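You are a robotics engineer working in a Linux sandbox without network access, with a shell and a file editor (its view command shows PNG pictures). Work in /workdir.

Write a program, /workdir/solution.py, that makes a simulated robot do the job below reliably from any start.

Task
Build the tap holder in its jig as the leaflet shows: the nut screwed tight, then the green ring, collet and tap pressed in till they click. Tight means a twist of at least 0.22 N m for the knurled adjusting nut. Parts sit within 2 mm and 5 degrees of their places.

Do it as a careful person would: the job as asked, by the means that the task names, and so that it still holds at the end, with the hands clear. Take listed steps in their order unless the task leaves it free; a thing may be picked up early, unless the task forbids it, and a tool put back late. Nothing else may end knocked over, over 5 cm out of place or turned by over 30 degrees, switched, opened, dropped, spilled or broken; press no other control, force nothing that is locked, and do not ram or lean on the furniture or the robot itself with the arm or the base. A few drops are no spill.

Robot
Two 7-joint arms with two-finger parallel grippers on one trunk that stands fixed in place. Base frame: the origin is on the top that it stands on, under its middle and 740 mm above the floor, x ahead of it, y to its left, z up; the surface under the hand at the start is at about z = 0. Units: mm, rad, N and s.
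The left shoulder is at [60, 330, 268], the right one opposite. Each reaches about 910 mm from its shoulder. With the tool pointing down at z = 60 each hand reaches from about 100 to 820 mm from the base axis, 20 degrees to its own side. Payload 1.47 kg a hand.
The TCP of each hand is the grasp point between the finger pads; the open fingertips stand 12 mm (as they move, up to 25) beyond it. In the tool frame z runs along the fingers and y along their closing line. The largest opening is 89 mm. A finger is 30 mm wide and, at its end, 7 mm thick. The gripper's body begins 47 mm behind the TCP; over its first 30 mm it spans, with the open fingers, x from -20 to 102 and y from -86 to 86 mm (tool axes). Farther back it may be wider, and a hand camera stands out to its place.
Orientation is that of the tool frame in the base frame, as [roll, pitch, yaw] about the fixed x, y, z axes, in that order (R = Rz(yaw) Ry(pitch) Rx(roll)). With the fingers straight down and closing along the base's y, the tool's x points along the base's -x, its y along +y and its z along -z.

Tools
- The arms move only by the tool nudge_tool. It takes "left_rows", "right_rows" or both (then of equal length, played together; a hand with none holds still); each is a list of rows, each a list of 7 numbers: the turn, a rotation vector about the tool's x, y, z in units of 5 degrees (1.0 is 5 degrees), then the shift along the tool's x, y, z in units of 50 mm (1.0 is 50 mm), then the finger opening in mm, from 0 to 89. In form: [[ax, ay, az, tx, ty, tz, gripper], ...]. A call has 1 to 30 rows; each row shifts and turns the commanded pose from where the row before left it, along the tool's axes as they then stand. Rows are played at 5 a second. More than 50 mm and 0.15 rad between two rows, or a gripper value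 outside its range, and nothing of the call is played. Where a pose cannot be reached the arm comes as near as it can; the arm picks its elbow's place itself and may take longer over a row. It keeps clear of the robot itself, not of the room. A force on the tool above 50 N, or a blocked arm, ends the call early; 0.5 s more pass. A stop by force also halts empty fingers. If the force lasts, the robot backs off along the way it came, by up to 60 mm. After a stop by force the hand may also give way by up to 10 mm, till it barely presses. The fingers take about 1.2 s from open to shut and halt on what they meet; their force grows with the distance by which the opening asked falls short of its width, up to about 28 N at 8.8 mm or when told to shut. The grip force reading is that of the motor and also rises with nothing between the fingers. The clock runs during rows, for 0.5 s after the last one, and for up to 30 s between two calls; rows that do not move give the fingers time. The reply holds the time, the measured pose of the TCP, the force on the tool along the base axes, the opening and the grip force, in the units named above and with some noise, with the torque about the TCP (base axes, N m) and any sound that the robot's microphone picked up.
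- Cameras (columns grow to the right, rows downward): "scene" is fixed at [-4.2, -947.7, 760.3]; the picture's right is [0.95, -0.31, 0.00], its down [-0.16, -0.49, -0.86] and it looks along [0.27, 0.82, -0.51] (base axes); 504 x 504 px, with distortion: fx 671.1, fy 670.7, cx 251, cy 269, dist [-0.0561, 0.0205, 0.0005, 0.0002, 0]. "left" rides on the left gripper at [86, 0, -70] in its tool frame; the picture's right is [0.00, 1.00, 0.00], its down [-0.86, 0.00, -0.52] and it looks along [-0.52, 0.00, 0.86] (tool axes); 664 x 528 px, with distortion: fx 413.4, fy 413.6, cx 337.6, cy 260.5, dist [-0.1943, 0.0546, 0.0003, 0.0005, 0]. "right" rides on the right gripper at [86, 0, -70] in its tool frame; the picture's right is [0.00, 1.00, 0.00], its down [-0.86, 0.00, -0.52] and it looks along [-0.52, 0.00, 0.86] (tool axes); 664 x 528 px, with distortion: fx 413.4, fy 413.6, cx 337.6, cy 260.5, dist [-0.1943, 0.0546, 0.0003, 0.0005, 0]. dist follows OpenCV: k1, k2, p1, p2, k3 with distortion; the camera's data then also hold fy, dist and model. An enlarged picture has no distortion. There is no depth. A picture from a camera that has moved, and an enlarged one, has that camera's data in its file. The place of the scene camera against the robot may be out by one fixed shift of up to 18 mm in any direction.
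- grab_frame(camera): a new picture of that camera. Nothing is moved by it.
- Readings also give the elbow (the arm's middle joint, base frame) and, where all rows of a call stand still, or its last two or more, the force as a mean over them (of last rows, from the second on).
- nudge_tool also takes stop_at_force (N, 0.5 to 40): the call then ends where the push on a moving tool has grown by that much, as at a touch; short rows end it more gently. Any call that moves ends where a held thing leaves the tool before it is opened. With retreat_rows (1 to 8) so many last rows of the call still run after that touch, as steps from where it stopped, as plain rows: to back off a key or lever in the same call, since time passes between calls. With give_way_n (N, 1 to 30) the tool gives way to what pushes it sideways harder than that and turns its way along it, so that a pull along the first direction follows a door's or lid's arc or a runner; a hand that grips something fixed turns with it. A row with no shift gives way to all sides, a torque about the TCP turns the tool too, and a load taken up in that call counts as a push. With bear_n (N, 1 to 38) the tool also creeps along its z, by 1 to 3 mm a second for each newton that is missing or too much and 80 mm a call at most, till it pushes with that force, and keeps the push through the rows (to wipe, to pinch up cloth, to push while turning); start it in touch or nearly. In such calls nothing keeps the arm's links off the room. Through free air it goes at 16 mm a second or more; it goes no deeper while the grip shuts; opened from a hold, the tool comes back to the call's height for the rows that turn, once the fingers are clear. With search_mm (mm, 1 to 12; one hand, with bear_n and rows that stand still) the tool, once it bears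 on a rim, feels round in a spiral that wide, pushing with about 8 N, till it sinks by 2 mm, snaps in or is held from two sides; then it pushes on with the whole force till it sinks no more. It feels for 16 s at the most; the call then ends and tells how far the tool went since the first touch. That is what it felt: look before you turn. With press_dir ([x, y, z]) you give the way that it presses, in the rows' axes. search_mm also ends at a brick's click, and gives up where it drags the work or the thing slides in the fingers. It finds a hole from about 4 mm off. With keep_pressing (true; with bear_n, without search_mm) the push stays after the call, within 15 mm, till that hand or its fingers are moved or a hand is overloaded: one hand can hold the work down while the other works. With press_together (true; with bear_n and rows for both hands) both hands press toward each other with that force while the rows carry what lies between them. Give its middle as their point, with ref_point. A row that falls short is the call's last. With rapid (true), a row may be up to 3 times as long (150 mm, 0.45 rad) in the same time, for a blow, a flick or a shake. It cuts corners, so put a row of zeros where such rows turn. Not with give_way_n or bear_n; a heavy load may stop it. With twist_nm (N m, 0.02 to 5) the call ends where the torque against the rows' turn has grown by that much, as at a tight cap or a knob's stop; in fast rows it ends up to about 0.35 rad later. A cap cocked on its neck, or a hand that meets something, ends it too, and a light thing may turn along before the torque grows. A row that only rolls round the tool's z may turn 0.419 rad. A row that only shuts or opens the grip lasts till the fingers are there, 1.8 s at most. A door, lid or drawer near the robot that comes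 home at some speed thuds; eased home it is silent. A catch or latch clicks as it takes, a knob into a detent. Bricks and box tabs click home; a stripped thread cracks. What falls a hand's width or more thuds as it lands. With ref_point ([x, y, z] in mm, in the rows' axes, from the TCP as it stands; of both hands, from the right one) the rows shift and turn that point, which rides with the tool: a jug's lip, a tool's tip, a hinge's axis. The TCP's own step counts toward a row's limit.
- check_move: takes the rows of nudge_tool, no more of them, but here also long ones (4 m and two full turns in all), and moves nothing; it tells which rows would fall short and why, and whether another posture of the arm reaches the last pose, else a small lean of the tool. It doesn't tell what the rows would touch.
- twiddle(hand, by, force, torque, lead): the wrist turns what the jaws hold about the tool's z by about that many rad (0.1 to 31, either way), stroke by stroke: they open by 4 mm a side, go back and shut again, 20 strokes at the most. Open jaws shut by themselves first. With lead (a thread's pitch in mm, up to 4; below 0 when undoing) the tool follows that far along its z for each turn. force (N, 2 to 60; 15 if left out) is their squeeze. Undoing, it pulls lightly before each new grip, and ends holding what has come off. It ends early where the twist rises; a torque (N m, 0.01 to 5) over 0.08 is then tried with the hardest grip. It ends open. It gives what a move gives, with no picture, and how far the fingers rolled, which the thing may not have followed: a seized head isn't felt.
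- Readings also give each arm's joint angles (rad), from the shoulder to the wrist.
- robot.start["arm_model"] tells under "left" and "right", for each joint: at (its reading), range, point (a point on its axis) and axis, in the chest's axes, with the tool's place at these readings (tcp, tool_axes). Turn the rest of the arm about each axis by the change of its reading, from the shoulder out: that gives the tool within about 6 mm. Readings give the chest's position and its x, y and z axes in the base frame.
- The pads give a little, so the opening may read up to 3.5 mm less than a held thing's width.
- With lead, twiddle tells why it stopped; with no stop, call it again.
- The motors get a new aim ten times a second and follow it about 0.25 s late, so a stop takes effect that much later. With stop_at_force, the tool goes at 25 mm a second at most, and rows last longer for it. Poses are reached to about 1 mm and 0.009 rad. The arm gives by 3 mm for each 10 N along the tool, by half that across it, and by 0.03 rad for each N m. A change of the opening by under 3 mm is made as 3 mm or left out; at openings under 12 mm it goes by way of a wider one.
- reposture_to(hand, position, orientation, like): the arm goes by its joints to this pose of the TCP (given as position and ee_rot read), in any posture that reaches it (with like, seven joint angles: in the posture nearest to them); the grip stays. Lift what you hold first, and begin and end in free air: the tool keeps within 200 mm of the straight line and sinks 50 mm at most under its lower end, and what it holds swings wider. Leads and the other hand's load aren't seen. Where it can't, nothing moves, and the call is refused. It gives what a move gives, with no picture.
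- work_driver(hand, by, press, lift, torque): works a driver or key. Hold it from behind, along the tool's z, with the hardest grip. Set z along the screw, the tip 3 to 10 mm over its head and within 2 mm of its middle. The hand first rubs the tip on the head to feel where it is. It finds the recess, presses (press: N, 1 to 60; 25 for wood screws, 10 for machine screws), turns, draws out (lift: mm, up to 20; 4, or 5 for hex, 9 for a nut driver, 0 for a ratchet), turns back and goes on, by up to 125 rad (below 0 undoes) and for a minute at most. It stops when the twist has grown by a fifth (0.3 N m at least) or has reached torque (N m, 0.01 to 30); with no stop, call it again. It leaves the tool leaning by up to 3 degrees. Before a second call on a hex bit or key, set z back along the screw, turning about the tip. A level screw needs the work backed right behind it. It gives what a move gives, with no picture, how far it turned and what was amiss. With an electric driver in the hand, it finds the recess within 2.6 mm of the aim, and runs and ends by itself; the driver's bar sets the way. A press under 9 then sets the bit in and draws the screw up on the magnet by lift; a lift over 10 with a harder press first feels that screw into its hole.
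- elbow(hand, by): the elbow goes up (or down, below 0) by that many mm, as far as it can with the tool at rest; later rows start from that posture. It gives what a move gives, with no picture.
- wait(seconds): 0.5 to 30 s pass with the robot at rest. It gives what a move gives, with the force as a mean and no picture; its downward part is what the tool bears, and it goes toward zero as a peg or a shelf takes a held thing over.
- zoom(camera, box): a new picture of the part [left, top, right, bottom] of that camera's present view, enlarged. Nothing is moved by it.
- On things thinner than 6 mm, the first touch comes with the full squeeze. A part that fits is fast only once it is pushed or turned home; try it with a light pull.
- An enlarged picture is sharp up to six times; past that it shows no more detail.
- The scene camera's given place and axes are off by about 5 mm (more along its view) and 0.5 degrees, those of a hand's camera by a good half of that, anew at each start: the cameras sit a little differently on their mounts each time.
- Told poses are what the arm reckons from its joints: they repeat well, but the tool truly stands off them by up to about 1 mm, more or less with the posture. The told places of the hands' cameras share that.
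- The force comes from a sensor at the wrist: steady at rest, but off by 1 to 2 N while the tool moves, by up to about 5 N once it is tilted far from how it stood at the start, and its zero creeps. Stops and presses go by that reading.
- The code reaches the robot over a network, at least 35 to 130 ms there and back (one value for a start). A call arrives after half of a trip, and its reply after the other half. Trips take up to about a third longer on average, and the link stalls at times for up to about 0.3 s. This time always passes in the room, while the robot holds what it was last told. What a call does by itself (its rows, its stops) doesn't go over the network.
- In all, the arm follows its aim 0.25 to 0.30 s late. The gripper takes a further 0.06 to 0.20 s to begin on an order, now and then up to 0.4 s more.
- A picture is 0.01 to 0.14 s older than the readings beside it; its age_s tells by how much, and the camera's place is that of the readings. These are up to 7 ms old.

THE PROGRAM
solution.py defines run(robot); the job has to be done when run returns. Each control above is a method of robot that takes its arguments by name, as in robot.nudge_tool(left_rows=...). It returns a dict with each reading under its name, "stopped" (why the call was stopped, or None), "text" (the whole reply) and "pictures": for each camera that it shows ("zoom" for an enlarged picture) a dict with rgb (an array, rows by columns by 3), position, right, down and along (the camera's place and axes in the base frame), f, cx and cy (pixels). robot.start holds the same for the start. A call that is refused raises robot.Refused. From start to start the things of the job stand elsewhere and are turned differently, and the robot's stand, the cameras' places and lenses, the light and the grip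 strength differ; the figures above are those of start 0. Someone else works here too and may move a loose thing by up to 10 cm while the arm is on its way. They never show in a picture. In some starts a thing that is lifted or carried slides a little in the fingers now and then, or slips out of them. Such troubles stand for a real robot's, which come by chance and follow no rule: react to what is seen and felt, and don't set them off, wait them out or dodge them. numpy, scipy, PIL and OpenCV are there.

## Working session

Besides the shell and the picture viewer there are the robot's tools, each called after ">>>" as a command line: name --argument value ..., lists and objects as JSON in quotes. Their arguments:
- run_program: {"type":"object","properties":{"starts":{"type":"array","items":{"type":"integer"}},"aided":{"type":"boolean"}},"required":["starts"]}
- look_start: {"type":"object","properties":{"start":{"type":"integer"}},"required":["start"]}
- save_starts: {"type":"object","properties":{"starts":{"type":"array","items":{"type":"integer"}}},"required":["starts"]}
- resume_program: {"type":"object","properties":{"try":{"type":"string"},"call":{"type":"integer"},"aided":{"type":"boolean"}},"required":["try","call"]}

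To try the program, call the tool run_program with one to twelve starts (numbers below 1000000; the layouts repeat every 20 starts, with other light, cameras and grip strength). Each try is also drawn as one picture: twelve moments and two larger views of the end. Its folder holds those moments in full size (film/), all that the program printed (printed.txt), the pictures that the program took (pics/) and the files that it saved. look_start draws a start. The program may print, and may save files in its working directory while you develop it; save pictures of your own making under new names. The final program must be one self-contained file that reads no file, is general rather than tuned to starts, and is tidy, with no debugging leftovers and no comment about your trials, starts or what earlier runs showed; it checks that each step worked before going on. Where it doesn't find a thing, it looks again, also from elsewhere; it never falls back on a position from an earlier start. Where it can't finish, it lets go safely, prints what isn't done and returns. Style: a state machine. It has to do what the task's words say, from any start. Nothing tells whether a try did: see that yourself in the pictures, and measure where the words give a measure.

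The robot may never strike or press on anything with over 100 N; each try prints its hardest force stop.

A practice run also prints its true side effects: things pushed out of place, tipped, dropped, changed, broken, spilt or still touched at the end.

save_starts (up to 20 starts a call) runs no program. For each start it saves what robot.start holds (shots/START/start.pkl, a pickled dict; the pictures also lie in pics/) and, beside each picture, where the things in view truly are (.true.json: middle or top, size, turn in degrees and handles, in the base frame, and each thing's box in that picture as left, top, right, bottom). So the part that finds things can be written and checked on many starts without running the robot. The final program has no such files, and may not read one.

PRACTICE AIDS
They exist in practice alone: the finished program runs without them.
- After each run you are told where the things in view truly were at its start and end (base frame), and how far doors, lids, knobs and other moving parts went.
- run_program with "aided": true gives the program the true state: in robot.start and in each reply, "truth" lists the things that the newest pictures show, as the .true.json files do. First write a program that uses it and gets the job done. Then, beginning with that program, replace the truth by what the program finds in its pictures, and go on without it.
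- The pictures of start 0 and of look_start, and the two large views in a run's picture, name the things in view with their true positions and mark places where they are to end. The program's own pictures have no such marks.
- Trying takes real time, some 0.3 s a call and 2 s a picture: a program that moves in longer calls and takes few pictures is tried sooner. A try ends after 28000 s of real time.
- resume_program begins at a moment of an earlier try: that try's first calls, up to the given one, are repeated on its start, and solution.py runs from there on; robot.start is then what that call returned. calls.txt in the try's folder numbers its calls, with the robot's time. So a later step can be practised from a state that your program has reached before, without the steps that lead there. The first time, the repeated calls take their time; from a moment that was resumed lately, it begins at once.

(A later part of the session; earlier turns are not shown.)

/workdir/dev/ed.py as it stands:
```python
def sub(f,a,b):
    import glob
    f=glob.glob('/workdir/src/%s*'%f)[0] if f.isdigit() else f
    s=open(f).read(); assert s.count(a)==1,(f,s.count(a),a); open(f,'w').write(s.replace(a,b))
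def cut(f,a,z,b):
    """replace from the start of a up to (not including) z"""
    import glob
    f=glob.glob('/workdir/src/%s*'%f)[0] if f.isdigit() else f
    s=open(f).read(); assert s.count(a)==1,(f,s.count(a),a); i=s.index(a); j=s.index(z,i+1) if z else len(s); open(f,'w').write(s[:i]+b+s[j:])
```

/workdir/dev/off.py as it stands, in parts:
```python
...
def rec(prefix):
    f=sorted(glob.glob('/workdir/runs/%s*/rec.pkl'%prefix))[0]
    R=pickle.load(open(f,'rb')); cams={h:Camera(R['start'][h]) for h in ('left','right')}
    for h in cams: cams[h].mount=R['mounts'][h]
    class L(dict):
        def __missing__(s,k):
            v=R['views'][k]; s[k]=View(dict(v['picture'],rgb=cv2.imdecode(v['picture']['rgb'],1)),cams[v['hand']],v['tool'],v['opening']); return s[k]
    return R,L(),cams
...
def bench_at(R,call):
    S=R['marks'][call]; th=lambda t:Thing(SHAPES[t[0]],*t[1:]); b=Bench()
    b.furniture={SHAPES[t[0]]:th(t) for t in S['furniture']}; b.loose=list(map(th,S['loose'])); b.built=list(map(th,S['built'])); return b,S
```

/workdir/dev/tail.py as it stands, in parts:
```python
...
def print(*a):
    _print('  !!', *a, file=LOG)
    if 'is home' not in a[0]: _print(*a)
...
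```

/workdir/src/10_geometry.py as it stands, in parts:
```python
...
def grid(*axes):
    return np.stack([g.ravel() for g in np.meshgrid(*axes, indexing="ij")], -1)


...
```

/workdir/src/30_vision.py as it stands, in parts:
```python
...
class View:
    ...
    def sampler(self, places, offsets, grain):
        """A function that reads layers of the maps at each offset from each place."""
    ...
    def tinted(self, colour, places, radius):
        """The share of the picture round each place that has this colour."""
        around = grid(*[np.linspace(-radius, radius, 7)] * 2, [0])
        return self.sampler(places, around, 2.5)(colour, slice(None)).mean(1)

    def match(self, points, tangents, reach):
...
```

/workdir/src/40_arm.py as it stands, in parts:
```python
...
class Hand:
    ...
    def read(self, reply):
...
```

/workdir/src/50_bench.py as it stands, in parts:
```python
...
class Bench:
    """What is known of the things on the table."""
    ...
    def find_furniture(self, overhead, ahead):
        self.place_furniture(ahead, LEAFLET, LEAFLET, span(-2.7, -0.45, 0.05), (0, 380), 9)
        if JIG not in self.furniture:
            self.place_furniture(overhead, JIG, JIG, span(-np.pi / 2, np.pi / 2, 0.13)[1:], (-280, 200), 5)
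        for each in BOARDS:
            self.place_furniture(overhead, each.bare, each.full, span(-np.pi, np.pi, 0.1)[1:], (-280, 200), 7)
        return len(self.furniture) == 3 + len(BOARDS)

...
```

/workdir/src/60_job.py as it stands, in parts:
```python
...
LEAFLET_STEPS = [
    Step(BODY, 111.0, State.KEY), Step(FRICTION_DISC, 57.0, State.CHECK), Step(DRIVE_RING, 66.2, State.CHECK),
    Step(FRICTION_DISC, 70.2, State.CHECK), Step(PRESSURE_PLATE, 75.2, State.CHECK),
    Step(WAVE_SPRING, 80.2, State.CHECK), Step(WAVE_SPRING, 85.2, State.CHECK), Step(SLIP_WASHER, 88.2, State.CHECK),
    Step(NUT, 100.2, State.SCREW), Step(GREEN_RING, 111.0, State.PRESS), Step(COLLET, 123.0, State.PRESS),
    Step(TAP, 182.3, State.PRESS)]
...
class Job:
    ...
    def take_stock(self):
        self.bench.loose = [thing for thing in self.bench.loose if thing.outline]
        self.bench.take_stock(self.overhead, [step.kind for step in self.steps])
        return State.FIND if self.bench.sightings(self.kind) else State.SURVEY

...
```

```bash
cd /workdir; sed -n 271,530p src/60_job*; cat dev/t_spot3.py; cat dev/off.py
```

```text
        def fits(across, spread):
            places = middle + grid(span(-across, across, 1), [0], span(-15, 15 + shape.height / 5, 1)) @ axes.T
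            starts = pose, *best_few(shape, search([view], shape, attitudes, places, 1.5), 4)
            return [align([view], shape, start, spread, 2.5, axes, pivot) for start in starts]

        unmoved, *slid = fits(0, [0.2, 0.7, 2.5, 0.005, 0.03, 0.005])
        seen = [fit for fit in (unmoved, *slid, *fits(15, [2.5, 0.7, 2.5, 0.005, 0.1, 0.005])) if fit.outline > 0.35]
        if seen:
            best = max(seen, key=lambda fit: fit.outline + 0.14 * (fit is unmoved) + 0.1 * (fit in slid))
            self.hold = np.linalg.inv(tool) @ best.pose

    def let_go(self):
        """Opens the fingers and draws them clear."""
        hand, self.hold = self.hand, None
        hand.grip(self.grip.width + 14)
        back = shifted(hand.aim, -hand.aim[:3, 2] * 36)
        hand.move(back, shifted(back, Z * 10), step=12.0, must_reach=False)

    def set_down(self):
        """Puts the held part on the table so that it can be taken in a better way."""
        hand, shape = self.hand, self.kind.shape
        self.measure_hold(hand.look(apply(hand.pose @ self.hold, shape.middle), 20 + shape.size / 2))
        places = self.planner.resting_places(self.kind, self.grip, self.hold)
        if not self.planner.carry([(cost, shifted(T, Z * 25)) for cost, T in places]):
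            raise Trouble("no place to put the part down")
        self.measure_hold(hand.look(apply(hand.pose @ self.hold, shape.middle), 20 + shape.size / 2))
        part = Thing(shape, hand.pose @ self.hold)
        if part.axis[2] > np.cos(deg(30)):
            hand.move(about(part.centre, swing(part.axis, Z)) @ hand.aim)
        gap = Thing(shape, hand.pose @ self.hold).cloud(4.0)[:, 2].min()
        if hand.advance(-Z, gap - 5, 5.0, 4.0) < 1:
            hand.advance(-Z, 9, 3.0, 1.0)
        self.bench.loose.append(Thing(shape, hand.pose @ self.hold))
        self.let_go()
        return State.FIND

    # ---- building

    def mouth(self):
        """What the next part goes on or into, and the height of its rim."""
        if not self.bench.built:
            return self.bench.furniture[JIG], 38.0
        if self.kind is TAP:
            return self.bench.built[-1], self.bench.built[-1].pose[2, 3] + COLLET.shape.height
        return Thing(SHAFT_END, self.bench.built[0].pose), LEAFLET_STEPS[0].top

    def holding(self, height, yaw=0.0):
        """The tool's pose that holds the part upright on the holder's axis, with its lower end at that height."""
        R = turn(Z, yaw) @ swing(self.hand.aim[:3, :3] @ self.hold[:3, 2], Z) @ self.hand.aim[:3, :3]
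        return frame(R, self.axis + Z * height - R @ self.hold[:3, 3])

    def held_height(self):
        return (self.hand.pose @ self.hold)[2, 3]

    def line_up(self):
        """Measures the held part and the mouth under it in one picture."""
        hand, (mouth, rim) = self.hand, self.mouth()
        part = Thing(self.kind.shape, hand.pose @ self.hold)
        eye = apply(hand.pose, LENS[:3, 3])
        top, bottom = apply(part.pose, Z * part.shape.height) - eye, self.axis + Z * rim - eye
        view = hand.look(eye + 150 * unit(unit(top) + unit(bottom)), 75 * angle_between(top, bottom) + 30)
        self.measure_hold(view)
        screens = [Thing(part.shape, hand.pose @ self.hold), *(t for t in self.bench.built[1:] if t is not mouth)]
        seen = best_of(align([view], mouth.shape, shifted(mouth.pose, hand.pose[:3, 0] * off),
                             [1.5, 1.5, 0.1, 0.002, 0.002, 0.002], 2.5, screens=screens) for off in (0, 2, -2, 4, -4))
        if seen.outline > 0.3:
            self.axis = seen.pose[:3, 3] * (1, 1, 0)

    def enter(self, rim, aside):
        """Lowers the part past the rim with a twist, so that it slides in and doesn't jam; tells whether it did."""
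        hand = self.hand
        twist = 0.0 if self.kind is TAP and lean_of(self.hold) > deg(18) else 0.07 * hand.freer_way
        start = shifted(self.holding(rim + 3, -4 * twist), hand.aim[:3, :2] @ aside)
        centre = (start @ self.hold)[:3, 3]
        hand.move(start, step=15.0)
        hand.move(*(shifted(about(centre, turn(Z, twist * depth)) @ start, -Z * depth) for depth in range(1, 12)),
                  stop_at_force=7.0)
        return self.held_height() < rim - 4

    def lower(self):
        """Guides the part down as far as it goes; tells whether it may be let go there."""
        hand, seat = self.hand, self.step.seat
        if self.held_height() > seat + 18:
            hand.advance(-Z, self.held_height() - seat - 12, step=3.0)
        hand.advance(-Z, self.held_height() - seat + (6 if self.kind is TAP else 2))
        return self.kind is not TAP or abs(self.held_height() - seat) < 4.5

    def insert(self):
        hand, (mouth, rim) = self.hand, self.mouth()
        self.axis = mouth.pose[:3, 3] * (1, 1, 0)
        around = self.bench.cloud(12.0)
        around = around[np.linalg.norm((around - self.axis)[:, :2], axis=1) > 35]
        opened = bulk(self.kind.width + 14)
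        roomy = [self.planner.room(self.holding(self.step.seat, yaw), opened, around) > 8 for yaw in YAWS]
        options = [self.holding(rim + HOVER, yaw) for yaw in YAWS[roomy & np.roll(roomy, 1) & np.roll(roomy, -1)]]
        roll = 0.6 if self.step.then in (State.KEY, State.SCREW) else 0
        postures = [hand.arm.posture(T)[0] for T in options]
        if not self.planner.carry([(roll * abs(q[6]), T) for q, T in zip(postures, options) if q is not None]):
            return State.SET_DOWN
        for aside in ASIDES if self.kind is TAP else ASIDES[:6]:
            for _ in range(3):
                self.line_up()
                if not self.can_go_in:
                    return State.SET_DOWN
                if hand.is_at(self.holding(rim + HOVER), 5):
                    break
                hand.move(self.holding(rim + HOVER), step=15.0)
            hand.sounds = ""
            if self.enter(rim, aside) and self.lower():
                if self.kind is not BODY:
                    self.let_go()
                return self.step.then
            print(f"the {self.kind.name} didn't go in")
            hand.shift(Z * (rim + HOVER - self.held_height()), step=12.0)
        return State.SET_DOWN

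    def spin(self, angle, **guard):
        """Turns the tool round the holder's axis; tells whether it got all the way."""
        start = self.hand.aim
        goals = [about(self.axis, turn(Z, a)) @ start for a in np.linspace(0, angle, 2 + int(abs(angle) / 0.115))[1:]]
        return self.hand.move(*goals, sweep=0.03 if guard else 0.12, **guard)

    def key(self):
        """Turns the body till the dogs under its flange meet the jig's blocks, and lifts them over into the slots.
        They are in once the body is held both ways."""
        hand = self.hand
        for sweep in deg([80, 125, 80, 125, 100, 80]):
            floor, way = self.held_height(), hand.freer_way
            hand.shift(Z * 2.0)
            if self.spin(sweep * way, twist_nm=0.12):
                hand.advance(-Z, DOG_HEIGHT + 4)
                continue
            blocked = hand.pose
            if not self.spin(-deg(14) * way, twist_nm=0.12):
                hand.advance(-Z, DOG_HEIGHT)
                self.let_go()
                return State.CHECK
            backed = abs(rotation_between(blocked, hand.aim)[2])
            for angle in BLOCK_TO_SLOT + backed, deg(-2.5), deg(5), deg(-7.5), deg(10):
                hand.shift(Z * (floor + DOG_HEIGHT + 4 - self.held_height()), step=6.0)
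                self.spin(angle * way)
                hand.advance(-Z, DOG_HEIGHT + 6, 16.0)
                if self.held_height() < floor + 0.58 * DOG_HEIGHT:
                    break
        print("the body's dogs didn't find the slots")
        hand.shift(Z * (38 + HOVER - self.held_height()), step=12.0)
        return State.SET_DOWN if self.tries % 2 else State.INSERT

    def over_axis(self, height, opening):
        """The upright tool on the holder's axis, with its fingertips at that height."""
        aim = self.hand.aim
        return frame(swing(aim[:3, 2], -Z) @ aim[:3, :3], self.axis + Z * (height + tip_depth(opening)))

    def touch(self):
        """Feels for the top of the part from above; gives how much higher than home it is."""
        hand, top = self.hand, self.step.top
        opening = 26.0 if self.kind is GREEN_RING else 30.0 if self.kind.is_ring else 0.0
        above = max(top, LEAFLET_STEPS[0].top) + 14
        if hand.opening != opening:
            hand.move(raised(hand.aim, above + 26), self.over_axis(above, opening), step=20.0)
            hand.grip(opening)
        else:
            clear = hand.pose[2, 3] - tip_depth(opening) + 4
            hand.move(shifted(hand.aim, Z * 4), self.over_axis(clear, opening), step=3.0)
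        tips = hand.pose[2, 3] - tip_depth(opening)
        if tips < top + 6 or hand.advance(-Z, tips - top - 5, step=3.5) < 1:
            hand.advance(-Z, hand.pose[2, 3] - tip_depth(opening) - top + 5, step=1.0)
        return hand.pose[2, 3] - tip_depth(opening) - top

    def draw_back(self):
        self.hand.move(raised(self.hand.aim, max(self.step.top, LEAFLET_STEPS[0].top) + 45), step=15.0)

    def not_home(self):
        """Leaves the part to be looked for at the holder."""
        self.draw_back()
        self.bench.loose.append(Thing(self.kind.shape, flat(*self.axis[:2], self.step.seat + 5)))
        return State.FIND

    def screw(self):
        hand = self.hand
        hand.move(self.over_axis(self.step.seat + 8, self.kind.width), step=15.0)
        for _ in range(5):
            hand.call("twiddle", hand=hand.name, by=14, lead=THREAD_PITCH, torque=TIGHT)
            hand.opening = max(hand.width, self.kind.width + 8)
            if "torque asked for" in hand.stopped:
                return State.CHECK
        return self.not_home()

    def press(self):
        hand = self.hand
        for _ in range(3):
            if not -2.5 < self.touch() < 12:
                break
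            hand.push_to_click(PRESS_LIMIT)
            if "snap" in hand.sounds:
                return State.CHECK
        return self.not_home()

    def check(self):
        """Makes sure by its height that the part is home."""
        hand, step = self.hand, self.step
        off = self.touch()
        if off > 1.5 and step.then is State.CHECK:
            hand.advance(-Z, off + 3, 12.0)
            off = self.touch()
        if abs(off) > (2.2 if step.then is not State.PRESS else 5):
            print(f"the {step.kind.name} stands {off:.1f} mm from home")
            return self.not_home()
        self.draw_back()
        self.bench.built.append(Thing(step.kind.shape, shifted(self.bench.furniture[JIG].pose, Z * step.seat)))
        print(f"the {step.kind.name} is home ({off:+.1f} mm)")
        self.steps, self.tries = self.steps[1:], 0
        return State.FIND if self.steps else State.FINISH

    def recover(self):
        """Gets the hand clear after a slip or a bump."""
        hand = self.hand
        if "force" in hand.stopped or hand.is_pushed:
            self.bench.bumps.append(hand.pose[:3, 3])
        if hand.is_pushed:
            hand.shift(40 * unit(hand.force), step=5.0, must_reach=False, stop_at_force=5.0)
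        if not hand.can_move(shifted(hand.aim, Z * 20)):
            hand.unwind()
        if hand.held_width is not None or self.hold is None:
            hand.shift(Z * float(np.clip(230 - hand.pose[2, 3], 0, 60)), step=10.0, must_reach=False)
        if hand.held_width is not None:
            return State.INSERT if self.kind is TAP and self.can_go_in else State.SET_DOWN
        if self.hold is None:
            return State.SURVEY if len(self.calibrated) < len(self.hands) else State.FIND
        x, y, z = middle = apply(hand.pose @ self.hold, self.kind.shape.middle)
        self.let_go()
        if self.is_at_holder(middle) and self.step.then is State.CHECK:
            return State.CHECK
        height = min(z, self.step.seat) if self.is_at_holder(middle) else 10
        self.bench.loose.append(Thing(self.kind.shape, flat(x, y, height)))
        return State.FIND

    def finish(self):
        """Lets go of what is still held, moves the hands away and tells what is left to do."""
        left = ", ".join(step.kind.name for step in self.steps)
        print(f"not fitted: {left}" if left else "the tap holder is built")
        if self.hand.held_width is not None:
            self.hand.advance(-Z, self.held_height() + 10, step=3.0)
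            self.let_go()
        for hand in self.hands:
            self.park(hand)
        return State.END


def run(robot):
    Job(robot).run()
exec(open('/workdir/dev/t_lead.py').read().split('out=[]')[0])
for a in sys.argv[1:]:
  for f in sorted(glob.glob('/workdir/runs/%s*/rec.pkl'%a)):
    run=os.path.basename(os.path.dirname(f)); R,V,cams=rec(run)
    if not R['views'] or not R['views'][0]['state'].startswith('SURVEY'): continue
    c=min(c for c,m in R['marks'].items() if m['state']=='FIND'); b,S=bench_at(R,c); b.loose=[]
    views=[V[i] for i in (0,1,3,4)]; t0=time.time(); b.take_stock(views,[s.kind for s in LEAFLET_STEPS])
    T=truth(run); out=[]
    for n in 'holder body','size ring','tap collet':
        s=b.sightings(KINDS[n]); out.append('%s %s'%(n.split()[1],'none' if not s else '%.0f(%.2f)'%(np.linalg.norm(s[0].centre-T[n]),s[0].outline) if n in T else '?'))
    print(run,*out,len(b.loose),'t%.0f'%(time.time()-t0),flush=True)
import glob,pickle,time,sys,os
os.environ['OMP_NUM_THREADS']=os.environ['OPENBLAS_NUM_THREADS']='1'
for f in sorted(glob.glob('/workdir/src/*.py')): exec(compile(open(f).read(),f,'exec'))
from PIL import Image
np.set_printoptions(precision=2,suppress=True,linewidth=200)
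MOUNTS=pickle.load(open('/workdir/dev/mounts.pkl','rb'))
def load(f):
    D=pickle.load(open(f,'rb')); cams={h:Camera(D['start'][h]) for h in ('left','right')}
    for h in cams: cams[h].mount=MOUNTS.get((f,h),np.eye(4))
    class L(dict):
        def __missing__(s,k):
            v=D['views'][k]; s[k]=View(v['picture'],cams[v['hand']],v['tool'],v['opening']); return s[k]
    return D,L(),cams
def overlay(v,things,label=''):
    im=v.rgb.copy()
    for t in things:
        p,_=t.shape.edges(apply(np.linalg.inv(t.pose),v.eye),300 if t.shape.size*v.f/np.linalg.norm(t.centre-v.eye)>120 else 60); p=apply(t.pose,p); p=p[v.shows(p)]
        for a,b in v.project(p): cv2.circle(im,(int(a*16),int(b*16)),14,(255,0,255),-1,cv2.LINE_AA,4)
    cv2.putText(im,label,(5,20),0,.6,(255,255,0),2); return im[:524,:660]
def sheet(ims,cols,out='/workdir/view/a.png',width=1980):
    ims=[cv2.resize(i,(660,524)) for i in ims]
    while len(ims)%cols: ims.append(ims[0]*0)
    M=np.vstack([np.hstack(ims[i:i+cols]) for i in range(0,len(ims),cols)]); k=min(1,width/M.shape[1])
    Image.fromarray(cv2.resize(M,None,fx=k,fy=k,interpolation=cv2.INTER_AREA)).save(out)
KINDS={'holder body':BODY,'friction disc':FRICTION_DISC,'drive ring':DRIVE_RING,'pressure plate':PRESSURE_PLATE,'wave spring':WAVE_SPRING,'slip washer':SLIP_WASHER,'knurled adjusting nut':NUT,'size ring':GREEN_RING,'tap collet':COLLET,'machine tap':TAP}
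FILES=sorted(glob.glob('/workdir/runs/01[67]_*/data.pkl'))

def true_pose(t):
    k=KINDS[t['name']]; c=np.array(t['centre'],float); H=k.shape.height
    if t['tilt']==0: return flat(c[0],c[1],t['foot_top_z'][0])
def samples(name):
    for f in FILES:
        D,V,cams=load(f)
        for k,d in D['views'].items():
            if k.startswith('hover') and 'fine'+k[5:] in D['views']:
                tr=min((t for t in D['truth'] if t['name'] in KINDS and t['name'].split()[-1]==k.split('_')[1]),key=lambda t:np.linalg.norm(d['tool'][:2,3]-t['centre'][:2]))
                if tr['name']==name: yield f[23:25],tr,V[k],V['fine'+k[5:]],V['near'+k[5:]]

def rec(prefix):
    f=sorted(glob.glob('/workdir/runs/%s*/rec.pkl'%prefix))[0]
    R=pickle.load(open(f,'rb')); cams={h:Camera(R['start'][h]) for h in ('left','right')}
    for h in cams: cams[h].mount=R['mounts'][h]
    class L(dict):
        def __missing__(s,k):
            v=R['views'][k]; s[k]=View(dict(v['picture'],rgb=cv2.imdecode(v['picture']['rgb'],1)),cams[v['hand']],v['tool'],v['opening']); return s[k]
    return R,L(),cams
SHAPES=[k.shape for k in PLAINEST_FIRST]+[JIG,LEAFLET,TRUNK]+[b.bare for b in BOARDS]
NAMED={k.name:k.shape for k in PLAINEST_FIRST}; NAMED.update(jig=JIG,shaft=SHAFT_END)
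def bench_at(R,call):
    S=R['marks'][call]; th=lambda t:Thing(SHAPES[t[0]],*t[1:]); b=Bench()
    b.furniture={SHAPES[t[0]]:th(t) for t in S['furniture']}; b.loose=list(map(th,S['loose'])); b.built=list(map(th,S['built'])); return b,S
```

```bash
cd /workdir; cat dev/build.py; cat dev/t_lead.py | head -30; ls dev; cat > dev/t_mem.py <<'E'
exec(open('/workdir/dev/off.py').read())
import resource
def rss(): return resource.getrusage(resource.RUSAGE_SELF).ru_maxrss//1024
print('start',rss())
run=sys.argv[1]; R,V,cams=rec(run); print('rec',rss())
c=min(c for c,m in R['marks'].items() if m['state']=='FIND'); b,S=bench_at(R,c); b.loose=[]
views=[V[i] for i in (0,1,3,4)]; print('views',rss())
b2=Bench(); t0=time.time(); b2.find_furniture(views,[V[2],V[5]]); print('furniture',rss(),time.time()-t0)
t0=time.time(); b.take_stock(views,[s.kind for s in LEAFLET_STEPS]); print('stock',rss(),time.time()-t0)
E
ulimit -v 3000000; timeout 300 python3 dev/t_mem.py 045_start177
```

```text
"""build.py [final] [stop=expr] [resume=rundir:call]"""
import glob,sys,pickle
src=''.join(open(f).read() for f in sorted(glob.glob('/workdir/src/*.py')))
A=dict(a.split('=',1) if '=' in a else (a,1) for a in sys.argv[1:])
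if 'final' not in A:
    opt=''
    if 'stop' in A: opt+='def STOP(job, state): return %s\n'%A['stop']
    if 'resume' in A:
        d,c=A['resume'].split(':'); R=pickle.load(open(glob.glob('/workdir/runs/%s*/rec.pkl'%d)[0],'rb'))
        st={h:dict(p,rgb=p['rgb']) for h,p in R['start'].items()}
        pickle.dump(dict(start=st,call=int(c),mark=R['marks'][int(c)]),open('/workdir/dev/resume.pkl','wb'))
        import zlib,base64
        opt+='import zlib,base64\nRESUME=zlib.decompress(base64.b64decode(%r))\n'%base64.b64encode(zlib.compress(open('/workdir/dev/resume.pkl','rb').read()))
    if 'extra' in A: opt+=open(A['extra']).read()
    src+=open('/workdir/dev/tail.py').read().replace('#OPTIONS',opt)
open('/workdir/solution.py','w').write(src); compile(src,'s','exec'); print(len(src.split('\n')),'lines')
exec(open('/workdir/dev/off.py').read())
import json,re
def truth(run):
    T={}
    for f in glob.glob('/workdir/shots/%d/pics/*.true.json'%(int(run.split('start')[1])%20)):
        j=json.load(open(f)); j=j if isinstance(j,list) else j.get('things',j)
        for t in j: T[t['name']]=np.array(t.get('centre',t.get('middle')),float)
    return T
out=[]
for a in sys.argv[1:]:
  for f in sorted(glob.glob('/workdir/runs/%s*/rec.pkl'%a)):
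    run=os.path.basename(os.path.dirname(f)); R,V,cams=rec(run)
    if not R['views'] or not R['views'][0]['state'].startswith('SURVEY'): continue
    c=min(c for c,m in R['marks'].items() if m['state']=='FIND'); b,S=bench_at(R,c); b.loose=[t for t in b.loose if t.shape is not COLLET.shape]
    T=truth(run)
    if 'tap collet' not in T: continue
    views=[V[i] for i in (0,1,3,4)]; kind=COLLET; others=b.things(); jig=b.furniture[JIG].pose[:3,3]
    fresh=[v.apart_from(others,kind.colour) for v in views]
    ground=b.ground(jig-55*X,(315,665),2.5)
    scored=b.candidates(kind,fresh,ground,2.5,others)
    rows=[]
    for s,p in scored:
        t=Thing(kind.shape,p)
        if all(np.linalg.norm(t.centre-r[1])>35 for r in rows):
            sh=showing(views,t.centre)
            fit=align(sh,kind.shape,p,ROUGH,3.5)
            ringp=t.centre+np.array([32*level(a) for a in np.arange(12)*np.pi/6])
            mat=np.mean([v.tinted(MAT,ringp,4).mean() for v in sh]) if sh else 0
            grey=np.mean([v.tinted(SHINY,ringp,4).mean() for v in showing(fresh,t.centre)]) if sh else 0
            rows.append((s,t.centre,fit.outline,fit.colour,mat,grey,len(sh),np.linalg.norm(t.centre-T['tap collet'])<25))
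build.py
col.py
collect.py
e1.py
e10.py
e11.py
e2.py
e3.py
e4.py
e5.py
e6.py
e7.py
e8.py
e9.py
ed.py
furn40.pkl
furn41.pkl
furn42.pkl
furn45.pkl
furn47.pkl
furn53.pkl
furn54.pkl
furn56.pkl
furn58.pkl
kin.py
lg.sh
lib0.py
lib1.py
lib2.py
m2.py
m3.py
m4.py
m_jig.py
m_jig0.py
m_parts.py
measure.py
mk.sh
mont.py
mount0.pkl
mount8.pkl
mounts.pkl
off.py
resume.pkl
show.py
show2.py
sm.sh
t.py
t1.py
t2.py
t3.py
t_bench.py
t_bias.py
t_cal.py
t_dbg.py
t_dim.py
t_false.py
t_fit.py
t_furn.py
t_grasp.py
t_hold.py
t_key.py
t_key2.py
t_lead.py
t_lead2.py
t_make.py
t_map.py
t_mc.py
t_s.py
t_s2.py
t_scale.py
t_self.py
t_self2.py
t_self3.py
t_self4.py
t_slide.py
t_spot.py
t_spot2.py
t_spot3.py
t_stat.py
t_where.py
t_why.py
tail.py
v.py
variants.py
x_drop.py
x_ins.py
x_reach.py
x_room.py
x_self.py
x_stuck.py
start 108
rec 124
views 174
furniture 349 29.29815435409546
stock 581 31.73846173286438
```

```bash
cd /workdir; cp -r src src_bak7; cat > /tmp/e.py <<'E'
exec(open('/workdir/dev/ed.py').read())
sub('30','''        around = grid(*[np.linspace(-radius, radius, 7)] * 2, [0])
        return self.sampler(places, around, 2.5)(colour, slice(None)).mean(1)
''','''        rows = grid(*[np.linspace(-radius, radius, 7)] * 2, [0]).reshape(7, 7, 3)
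        return np.mean([self.sampler(places, row, 2.5)(colour, slice(None)).mean(1) for row in rows], 0)
''')
E
python3 /tmp/e.py; ulimit -v 3000000; timeout 300 python3 dev/t_mem.py 045_start177; cat dev/tail.py
```

```text
start 108
rec 125
views 174
furniture 349 23.224940061569214
stock 459 25.657771110534668


# ================= development only: logging and recording
import pickle, time, traceback
np.set_printoptions(precision=2, suppress=True, linewidth=200)
LOG = open('log.txt', 'w', buffering=1)
_print = print
def print(*a):
    _print('  !!', *a, file=LOG)
    if 'is home' not in a[0]: _print(*a)
def log(*a):
    _print(*a, file=LOG)
REC = dict(views=[], fits=[])
CLOCK = [0.0]; TRUTH = {}
_look, _call, _align = Hand.look, Hand.call, align
def _short(T): return '%s r%s' % (T[:3, 3].round(1), np.degrees(Rotation.from_matrix(T[:3, :3] @ DOWN).as_euler('xyz')).round(1))
def look(self, *a):
    v = _look(self, *a); v.n = len(REC['views'])
    REC['views'].append(dict(picture=dict(v.picture, rgb=cv2.imencode('.png', v.rgb)[1]), hand=self.name, tool=v.tool, opening=v.opening, state=JOB.now, truth=self.robot.last.get('truth'), mount=self.camera.mount))
    log('    look', v.n, self.name); return v
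Hand.look = look
def call(self, control, aim=None, **k):
    try: _call(self, control, aim, **k)
    finally:
        if aim is not None and not self.stopped:
            off = self.pose[:3, 3] - aim[:3, 3]; REC.setdefault('offs', []).append((self.name, self.robot.n, aim, self.pose, self.q, control, len(k.get(self.name + '_rows', [])), 'stop_at_force' in k))
            if np.linalg.norm(off) > 2.5: log('      OFF', off.round(1), 'q', self.q, repr(self.robot.last['text'][-200:]) if np.linalg.norm(off) > 3 else '')
Hand.call = call
_vi = View.__init__
def vi(self, picture, *a):
    _vi(self, picture, *a); self.picture = picture
View.__init__ = vi
class Spy:
    def __init__(s, r): s.r = r; s.n = 0; s.last = {}; s.start = r.start; s.Refused = r.Refused
    def __getattr__(s, k):
        f = getattr(s.r, k)
        def g(**a):
            try: o = f(**a)
            except s.r.Refused as e:
                log('    REFUSED', k, str(e)[:150]); raise
            s.n += 1; s.last = o
            if k == 'check_move':
                if 'fall short' in o['text']: log('    check:', o['text'][:170])
            elif k != 'zoom':
                h = a.get('hand') or ('left' if 'left_rows' in a else 'right'); CLOCK[0] = o['clock']
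                T = frame(Rotation.from_euler('xyz', o[h + '_ee_rot']).as_matrix(), o[h + '_position'])
                extra = {x: y for x, y in a.items() if not x.endswith('rows') and x not in ('hand', 'position', 'like', 'orientation')}
                more = ' | '.join(l for l in o['text'].split('\n') if not l.startswith(('clock', 'left', 'right', 'chest', 'stopped')))
                log('    #%d %.0fs %s %s n%d' % (s.n, o['clock'], h[0], k[:5], len(a.get(h + '_rows', []))), _short(T), 'w%.1f' % o[h + '_grip_width'], 'F', np.array(o[h + '_wrist_force']).round(1), 'Tz', o[h + '_torque'][2], 'q7 %.1f' % o[h + '_joint angles'][6], extra or '', (o['stopped'] or '')[:60], more[:150])
            return o
        return g
def _wrap(cls, name, show):
    f = getattr(cls, name)
    def g(self, *a, **k):
        t = time.process_time(); r = f(self, *a, **k)
        log('   ', name, show(self, a, r), 't%.1f' % (time.process_time() - t)); return r
    setattr(cls, name, g)
def _th(t):
    if t is None: return 'None'
    n = KIND_OF[t.shape].name if t.shape in KIND_OF else 'size%d' % t.shape.size
    return '%s %s ax%s (%.2f %.2f)' % (n, t.centre.round(1), t.axis.round(2), t.outline, t.colour)
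def _note(views, t):
    if t is not None: REC['fits'].append(([v.n for v in views], KIND_OF[t.shape].name if t.shape in KIND_OF else 'jig' if t.shape is JIG else 'shaft', t.pose, t.outline))
LASTFITS = []
def align(views, shape, pose, spread, reach, *a, **k):
    t = _align(views, shape, pose, spread, reach, *a, **k); LASTFITS.append(t)
    if k.get('screens') is not None and reach != 2.5:
        log('      fit', _th(t), 'moved', (t.centre - apply(pose, shape.middle)).round(2)); _note(views, t)
    return t
_wrap(Bench, 'make_out', lambda s, a, r: _th(r))
_wrap(Bench, 'spot', lambda s, a, r: a[0].name + ' ' + _th(r))
_wrap(Bench, 'take_stock', lambda s, a, r: '; '.join(_th(t) for t in s.loose if KIND_OF[t.shape] in a[1] and (t.outline < .6 or len(set(a[1])) == 1)))
_wrap(Bench, 'find_furniture', lambda s, a, r: '\n        '.join([''] + [_th(t) + ' yaw %.1f' % np.degrees(heading(t.pose[:3, 0])) for t in s.furniture.values()]))
_wrap(Planner, 'grasp', lambda s, a, r: r and '%s lean %.0f hold %s open %.0f w %.0f cost %.1f' % (_short(r.tool), np.degrees(lean_of(r.hold)), r.hold[:3, 3].round(1), r.opening, r.grip.width, r.cost))
_wrap(Planner, 'carry', lambda s, a, r: r)
_mh = Job.measure_hold
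def mh(self, view):
    old = self.hold; LASTFITS.clear(); _mh(self, view); _note([view], Thing(self.kind.shape, view.tool @ self.hold))
    log('    hold', self.hold[:3, 3].round(2), self.hold[:3, 2].round(3), 'was', old[:3, 3].round(2), old[:3, 2].round(3), np.array([t.outline for t in LASTFITS]))
Job.measure_hold = mh
_lu = Job.line_up
def lu(self):
    _lu(self); t = best_of(LASTFITS[-5:]); log('    mouth', _th(t), np.array([t.outline for t in LASTFITS[-5:]])); REC['fits'].append(([len(REC['views']) - 1], 'jig' if t.shape is JIG else 'shaft' if t.shape is SHAFT_END else 'collet', t.pose, t.outline))
Job.line_up = lu
for _s in State:
    if _s is not State.END:
        def _mk(f, nm):
            def g(self):
                self.now = nm + ' ' + (self.kind.name if self.steps else '')
                log('==', self.now, 'call', self.robot.n, 'clock %.0f' % CLOCK[0], 'tries', self.tries, 'real %.0f cpu %.0f' % (time.time() - T0, time.process_time()))
                REC.setdefault('marks', {})[self.robot.n] = _snapshot(self, nm)
                if STOP(self, nm): return State.END
                return f(self)
            return g
        setattr(Job, _s.name.lower(), _mk(getattr(Job, _s.name.lower()), _s.name))
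SHAPES = [k.shape for k in PLAINEST_FIRST] + [JIG, LEAFLET, TRUNK] + [b.bare for b in BOARDS]
def _snapshot(j, nm):
    th = lambda t: (SHAPES.index(t.shape), t.pose, t.outline, t.colour)
    return dict(state=nm, steps=len(j.steps), hand=j.hands.index(j.hand), parked=[j.hands.index(h) for h in j.parked], hold=j.hold, axis=j.axis, grip=j.kind.grips.index(j.grip) if j.steps and j.grip in j.kind.grips else 0, part=j.bench.loose.index(j.part) if j.part in j.bench.loose else None,
                furniture=[th(t) for t in j.bench.furniture.values()], loose=[th(t) for t in j.bench.loose], built=[th(t) for t in j.bench.built],
                hands=[dict(aim=h.aim, opening=h.opening, held_width=h.held_width, sounds=h.sounds, mount=h.camera.mount) for h in j.hands])
def STOP(job, state): return False
RESUME = None
T0 = time.time()
#OPTIONS
def run(robot):
    global JOB
    spy = Spy(robot); first = None
    if RESUME:
        R = pickle.loads(RESUME); spy.start = dict(robot.start, pictures=R['start']); spy.n = R['call']
    REC['start'] = {h: spy.start['pictures'][h] for h in ('left', 'right')}; REC['model'] = {k: v for k, v in spy.start.items() if k != 'pictures'}
    JOB = j = Job(spy)
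    if RESUME:
        S = R['mark']; th = lambda t: Thing(SHAPES[t[0]], *t[1:])
        j.steps = LEAFLET_STEPS[-S['steps']:]; j.hand = j.hands[S['hand']]; j.parked = [j.hands[i] for i in S['parked']]; j.hold, j.axis = S["hold"], S["axis"]; j.grip = j.kind.grips[S.get("grip", 0)]; j.calibrated = list(j.hands); j.surveys = 1
        j.bench.furniture = {SHAPES[t[0]]: th(t) for t in S['furniture']}; j.bench.loose = list(map(th, S['loose'])); j.bench.built = list(map(th, S['built']))
        j.part = None if S['part'] is None else j.bench.loose[S['part']]
        for h, d in zip(j.hands, S['hands']): h.camera.mount = d.pop('mount'); h.__dict__.update(d)
        real = Job.survey; done = []
        def once(self):
            if done: return real(self)
            done.append(1); return State[S['state']]
        Job.survey = once
    try: j.run()
    except Exception:
        log(traceback.format_exc()); _print(traceback.format_exc()[-600:])
    REC['mounts'] = {h.name: h.camera.mount for h in j.hands}; log('mounts', [(h.camera.mount[:3, 3], np.degrees(rotation_between(np.eye(4), h.camera.mount))) for h in j.hands])
    pickle.dump(REC, open('rec.pkl', 'wb'))
```

```bash
cd /workdir; python3 dev/build.py
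```

```text
1992 lines
```

>>> run_program --starts '[167,240,243,245,246,248]'

```text
start 167: the program ran to its end; ended at 1107 s after 651 calls; force stops 0; side effects: none; picture: runs/046_start167/film.png
truly, at the start (base frame, mm): holder body middle [486.0, 84.0, 22.0], turned -64.0 degrees; friction disc middle [248.0, 229.0, 22.0], turned -84.0 degrees; drive ring middle [180.0, 146.0, 25.0], turned -84.0 degrees; friction disc middle [172.0, 221.0, 22.0], turned -84.0 degrees; pressure plate middle [256.0, -233.0, 23.0], turned -100.0 degrees; wave spring middle [256.0, 154.0, 23.0], turned -84.0 degrees; wave spring middle [243.0, -308.0, 23.0], turned -100.0 degrees; slip washer middle [264.0, 78.0, 22.0], turned -84.0 degrees; knurled adjusting nut middle [270.0, -159.0, 26.0], turned -100.0 degrees; size ring middle [297.0, -58.0, 11.0], turned 45.0 degrees; tap collet middle [453.0, -193.0, 11.0], turned 106.0 degrees; machine tap middle [317.0, -322.0, 53.0], turned -100.0 degrees; leaflet middle [633.0, 79.0, 133.0], turned -86.0 degrees; fittings board middle [294.0, -240.0, 16.0], turned -100.0 degrees; ring board middle [218.0, 150.0, 13.0], turned -84.0 degrees; tap box middle [670.0, -420.0, 11.0], turned -86.0 degrees
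truly, at the end (base frame, mm): holder body middle [350.0, 0.0, 63.0], turned -89.0 degrees; drive ring middle [350.0, 1.0, 61.0], turned -111.0 degrees; pressure plate middle [350.0, 0.0, 72.0], turned -71.0 degrees; wave spring middle [350.0, 0.0, 77.0], turned -54.0 degrees; slip washer middle [350.0, 0.0, 86.0], turned -55.0 degrees; knurled adjusting nut middle [350.0, 0.0, 94.0], turned -63.0 degrees; size ring middle [350.0, 0.0, 106.0], turned -14.0 degrees; tap collet middle [350.0, 0.0, 109.0], turned 122.0 degrees; machine tap middle [350.0, 0.0, 140.0], turned -72.0 degrees
the tap holder is built

start 240: the program ran to its end; ended at 1181 s after 687 calls; force stops 0; side effects: none; picture: runs/046_start240/film.png
truly, at the start (base frame, mm): holder body middle [489.0, 120.0, 24.0], turned 89.0 degrees; friction disc middle [293.0, 355.0, 22.0], turned -83.0 degrees; drive ring middle [227.0, 270.0, 25.0], turned -83.0 degrees; friction disc middle [218.0, 346.0, 22.0], turned -83.0 degrees; pressure plate middle [297.0, -139.0, 23.0], turned -111.0 degrees; wave spring middle [302.0, 279.0, 23.0], turned -83.0 degrees; wave spring middle [271.0, -210.0, 23.0], turned -111.0 degrees; slip washer middle [311.0, 204.0, 22.0], turned -83.0 degrees; knurled adjusting nut middle [324.0, -68.0, 26.0], turned -111.0 degrees; size ring middle [294.0, 59.0, 11.0], turned 108.0 degrees; tap collet middle [358.0, -205.0, 21.0], turned 9.0 degrees; machine tap middle [342.0, -237.0, 53.0], turned -111.0 degrees; fittings board middle [333.0, -153.0, 16.0], turned -111.0 degrees; leaflet middle [596.0, 279.0, 133.0], turned -78.0 degrees; ring board middle [265.0, 275.0, 13.0], turned -83.0 degrees
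truly, at the end (base frame, mm): holder body middle [350.0, 100.0, 63.0], turned -89.0 degrees; friction disc middle [350.0, 99.0, 55.0], turned -110.0 degrees; drive ring middle [350.0, 99.0, 61.0], turned -110.0 degrees; friction disc middle [350.0, 99.0, 68.0], turned -109.0 degrees; pressure plate middle [350.0, 99.0, 72.0], turned -78.0 degrees; wave spring middle [350.0, 100.0, 77.0], turned -122.0 degrees; wave spring middle [350.0, 99.0, 82.0], turned -81.0 degrees; slip washer middle [350.0, 99.0, 86.0], turned -110.0 degrees; knurled adjusting nut middle [350.0, 100.0, 94.0], turned -117.0 degrees; size ring middle [350.0, 100.0, 106.0], turned 167.0 degrees; tap collet middle [350.0, 100.0, 109.0], turned 132.0 degrees; machine tap middle [350.0, 100.0, 140.0], turned -83.0 degrees
the tap holder is built

start 243: the program ran to its end; ended at 1076 s after 624 calls; force stops 0; side effects: none; picture: runs/046_start243/film.png
truly, at the start (base frame, mm): holder body middle [168.0, 168.0, 48.0], turned -26.0 degrees; friction disc middle [431.0, 375.0, 22.0], turned -90.0 degrees; drive ring middle [355.0, 299.0, 25.0], turned -90.0 degrees; friction disc middle [355.0, 375.0, 22.0], turned -90.0 degrees; pressure plate middle [231.0, -191.0, 23.0], turned -75.0 degrees; wave spring middle [431.0, 299.0, 23.0], turned -90.0 degrees; wave spring middle [251.0, -264.0, 23.0], turned -75.0 degrees; slip washer middle [430.0, 223.0, 22.0], turned -90.0 degrees; knurled adjusting nut middle [212.0, -117.0, 26.0], turned -75.0 degrees; size ring middle [227.0, 47.0, 5.0], turned -85.0 degrees; tap collet middle [256.0, -72.0, 21.0], turned 151.0 degrees; machine tap middle [324.0, -245.0, 53.0], turned -75.0 degrees; ring board middle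 [393.0, 299.0, 13.0], turned -90.0 degrees; fittings board middle [268.0, -181.0, 16.0], turned -75.0 degrees; leaflet middle [635.0, 170.0, 133.0], turned -77.0 degrees; tap box middle [670.0, -370.0, 11.0], turned -86.0 degrees
truly, at the end (base frame, mm): holder body middle [350.0, 50.0, 63.0], turned -89.0 degrees; friction disc middle [350.0, 50.0, 68.0], turned -117.0 degrees; drive ring middle [350.0, 50.0, 61.0], turned -61.0 degrees; friction disc middle [350.0, 49.0, 55.0], turned -118.0 degrees; pressure plate middle [350.0, 50.0, 72.0], turned -46.0 degrees; wave spring middle [350.0, 50.0, 77.0], turned -118.0 degrees; slip washer middle [350.0, 50.0, 86.0], turned -118.0 degrees; knurled adjusting nut middle [350.0, 50.0, 94.0], turned -91.0 degrees; size ring middle [350.0, 50.0, 106.0], turned -57.0 degrees; tap collet middle [350.0, 50.0, 109.0], turned 163.0 degrees; machine tap middle [350.0, 50.0, 140.0], turned -47.0 degrees
the tap holder is built

start 245: the program ran to its end; ended at 1130 s after 658 calls; force stops 0; side effects: none; picture: runs/046_start245/film.png
truly, at the start (base frame, mm): holder body middle [211.0, -32.0, 48.0], turned 33.0 degrees; friction disc middle [280.0, 229.0, 22.0], turned -102.0 degrees; drive ring middle [190.0, 171.0, 25.0], turned -102.0 degrees; friction disc middle [206.0, 245.0, 22.0], turned -102.0 degrees; pressure plate middle [193.0, -218.0, 23.0], turned -99.0 degrees; wave spring middle [264.0, 155.0, 23.0], turned -102.0 degrees; wave spring middle [181.0, -293.0, 23.0], turned -99.0 degrees; slip washer middle [249.0, 81.0, 22.0], turned -102.0 degrees; knurled adjusting nut middle [206.0, -143.0, 26.0], turned -99.0 degrees; size ring middle [405.0, -223.0, 5.0],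 turned -168.0 degrees; tap collet middle [365.0, -365.0, 11.0], turned -18.0 degrees; machine tap middle [256.0, -305.0, 53.0], turned -99.0 degrees; fittings board middle [231.0, -224.0, 16.0], turned -99.0 degrees; leaflet middle [494.0, 230.0, 133.0], turned -83.0 degrees; tap box middle [670.0, -420.0, 11.0], turned -86.0 degrees; ring board middle [227.0, 163.0, 13.0], turned -102.0 degrees
truly, at the end (base frame, mm): holder body middle [350.0, 1.0, 63.0], turned -89.0 degrees; friction disc middle [350.0, 0.0, 55.0], turned -130.0 degrees; drive ring middle [350.0, 1.0, 61.0], turned -160.0 degrees; pressure plate middle [350.0, 1.0, 72.0], turned -131.0 degrees; wave spring middle [350.0, 1.0, 77.0], turned -129.0 degrees; wave spring middle [350.0, 1.0, 82.0], turned -67.0 degrees; slip washer middle [350.0, 0.0, 86.0], turned -74.0 degrees; knurled adjusting nut middle [350.0, 1.0, 94.0], turned -27.0 degrees; size ring middle [350.0, 1.0, 106.0], turned -120.0 degrees; tap collet middle [350.0, 1.0, 109.0], turned -102.0 degrees; machine tap middle [350.0, 1.0, 140.0], turned -101.0 degrees
the green ring didn't go in
the tap holder is built

start 246: the program ran to its end; ended at 1096 s after 652 calls; force stops 0; side effects: none; picture: runs/046_start246/film.png
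truly, at the start (base frame, mm): holder body middle [398.0, 121.0, 48.0], turned -120.0 degrees; friction disc middle [278.0, 205.0, 22.0], turned -110.0 degrees; drive ring middle [180.0, 160.0, 25.0], turned -110.0 degrees; friction disc middle [206.0, 231.0, 22.0], turned -110.0 degrees; pressure plate middle [208.0, -203.0, 23.0], turned -88.0 degrees; wave spring middle [252.0, 134.0, 23.0], turned -110.0 degrees; wave spring middle [211.0, -279.0, 23.0], turned -88.0 degrees; slip washer middle [226.0, 62.0, 22.0], turned -110.0 degrees; knurled adjusting nut middle [205.0, -127.0, 26.0], turned -88.0 degrees; size ring middle [447.0, -195.0, 5.0], turned 46.0 degrees; tap collet middle [263.0, -45.0, 11.0], turned -118.0 degrees; machine tap middle [287.0, -276.0, 53.0], turned -88.0 degrees; leaflet middle [642.0, 107.0, 133.0], turned -99.0 degrees; fittings board middle [246.0, -201.0, 16.0], turned -88.0 degrees; ring board middle [216.0, 147.0, 13.0], turned -110.0 degrees
truly, at the end (base frame, mm): holder body middle [350.0, 0.0, 63.0], turned -89.0 degrees; friction disc middle [350.0, 0.0, 55.0], turned -82.0 degrees; drive ring middle [350.0, 0.0, 61.0], turned -82.0 degrees; pressure plate middle [350.0, 0.0, 72.0], turned -115.0 degrees; wave spring middle [350.0, 0.0, 77.0], turned -137.0 degrees; wave spring middle [350.0, 0.0, 82.0], turned -59.0 degrees; slip washer middle [350.0, 0.0, 86.0], turned -82.0 degrees; knurled adjusting nut middle [350.0, 0.0, 94.0], turned -158.0 degrees; size ring middle [350.0, 0.0, 106.0], turned 74.0 degrees; tap collet middle [350.0, 0.0, 109.0], turned 100.0 degrees; machine tap middle [350.0, 0.0, 140.0], turned -60.0 degrees
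the tap holder is built

start 248: the program ran to its end; ended at 1147 s after 672 calls; force stops 0; side effects: none; picture: runs/046_start248/film.png
truly, at the start (base frame, mm): holder body middle [425.0, 207.0, 48.0], turned -4.0 degrees; friction disc middle [286.0, 269.0, 22.0], turned -73.0 degrees; drive ring middle [236.0, 174.0, 25.0], turned -73.0 degrees; friction disc middle [213.0, 247.0, 22.0], turned -73.0 degrees; pressure plate middle [264.0, -213.0, 23.0], turned -82.0 degrees; wave spring middle [308.0, 197.0, 23.0], turned -73.0 degrees; wave spring middle [274.0, -288.0, 23.0], turned -82.0 degrees; slip washer middle [331.0, 124.0, 22.0], turned -73.0 degrees; knurled adjusting nut middle [254.0, -137.0, 26.0], turned -82.0 degrees; size ring middle [446.0, -295.0, 5.0], turned -156.0 degrees; tap collet middle [211.0, 17.0, 11.0], turned -14.0 degrees; machine tap middle [350.0, -278.0, 53.0], turned -82.0 degrees; leaflet middle [590.0, 92.0, 133.0], turned -92.0 degrees; ring board middle [272.0, 185.0, 13.0], turned -73.0 degrees; fittings board middle [302.0, -208.0, 16.0], turned -82.0 degrees; tap box middle [670.0, -420.0, 11.0], turned -86.0 degrees
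truly, at the end (base frame, mm): holder body middle [350.0, 0.0, 63.0], turned -89.0 degrees; friction disc middle [350.0, 0.0, 55.0], turned -101.0 degrees; drive ring middle [350.0, 0.0, 61.0], turned -101.0 degrees; pressure plate middle [350.0, 1.0, 72.0], turned -54.0 degrees; wave spring middle [350.0, 0.0, 77.0], turned -100.0 degrees; wave spring middle [350.0, 0.0, 82.0], turned -54.0 degrees; slip washer middle [350.0, 0.0, 86.0], turned -45.0 degrees; knurled adjusting nut middle [350.0, 0.0, 94.0], turned -97.0 degrees; size ring middle [350.0, 0.0, 106.0], turned -108.0 degrees; tap collet middle [350.0, 0.0, 109.0], turned 43.0 degrees; machine tap middle [350.0, 0.0, 140.0], turned -41.0 degrees
the green ring didn't go in
the tap didn't go in
the tap holder is built
```

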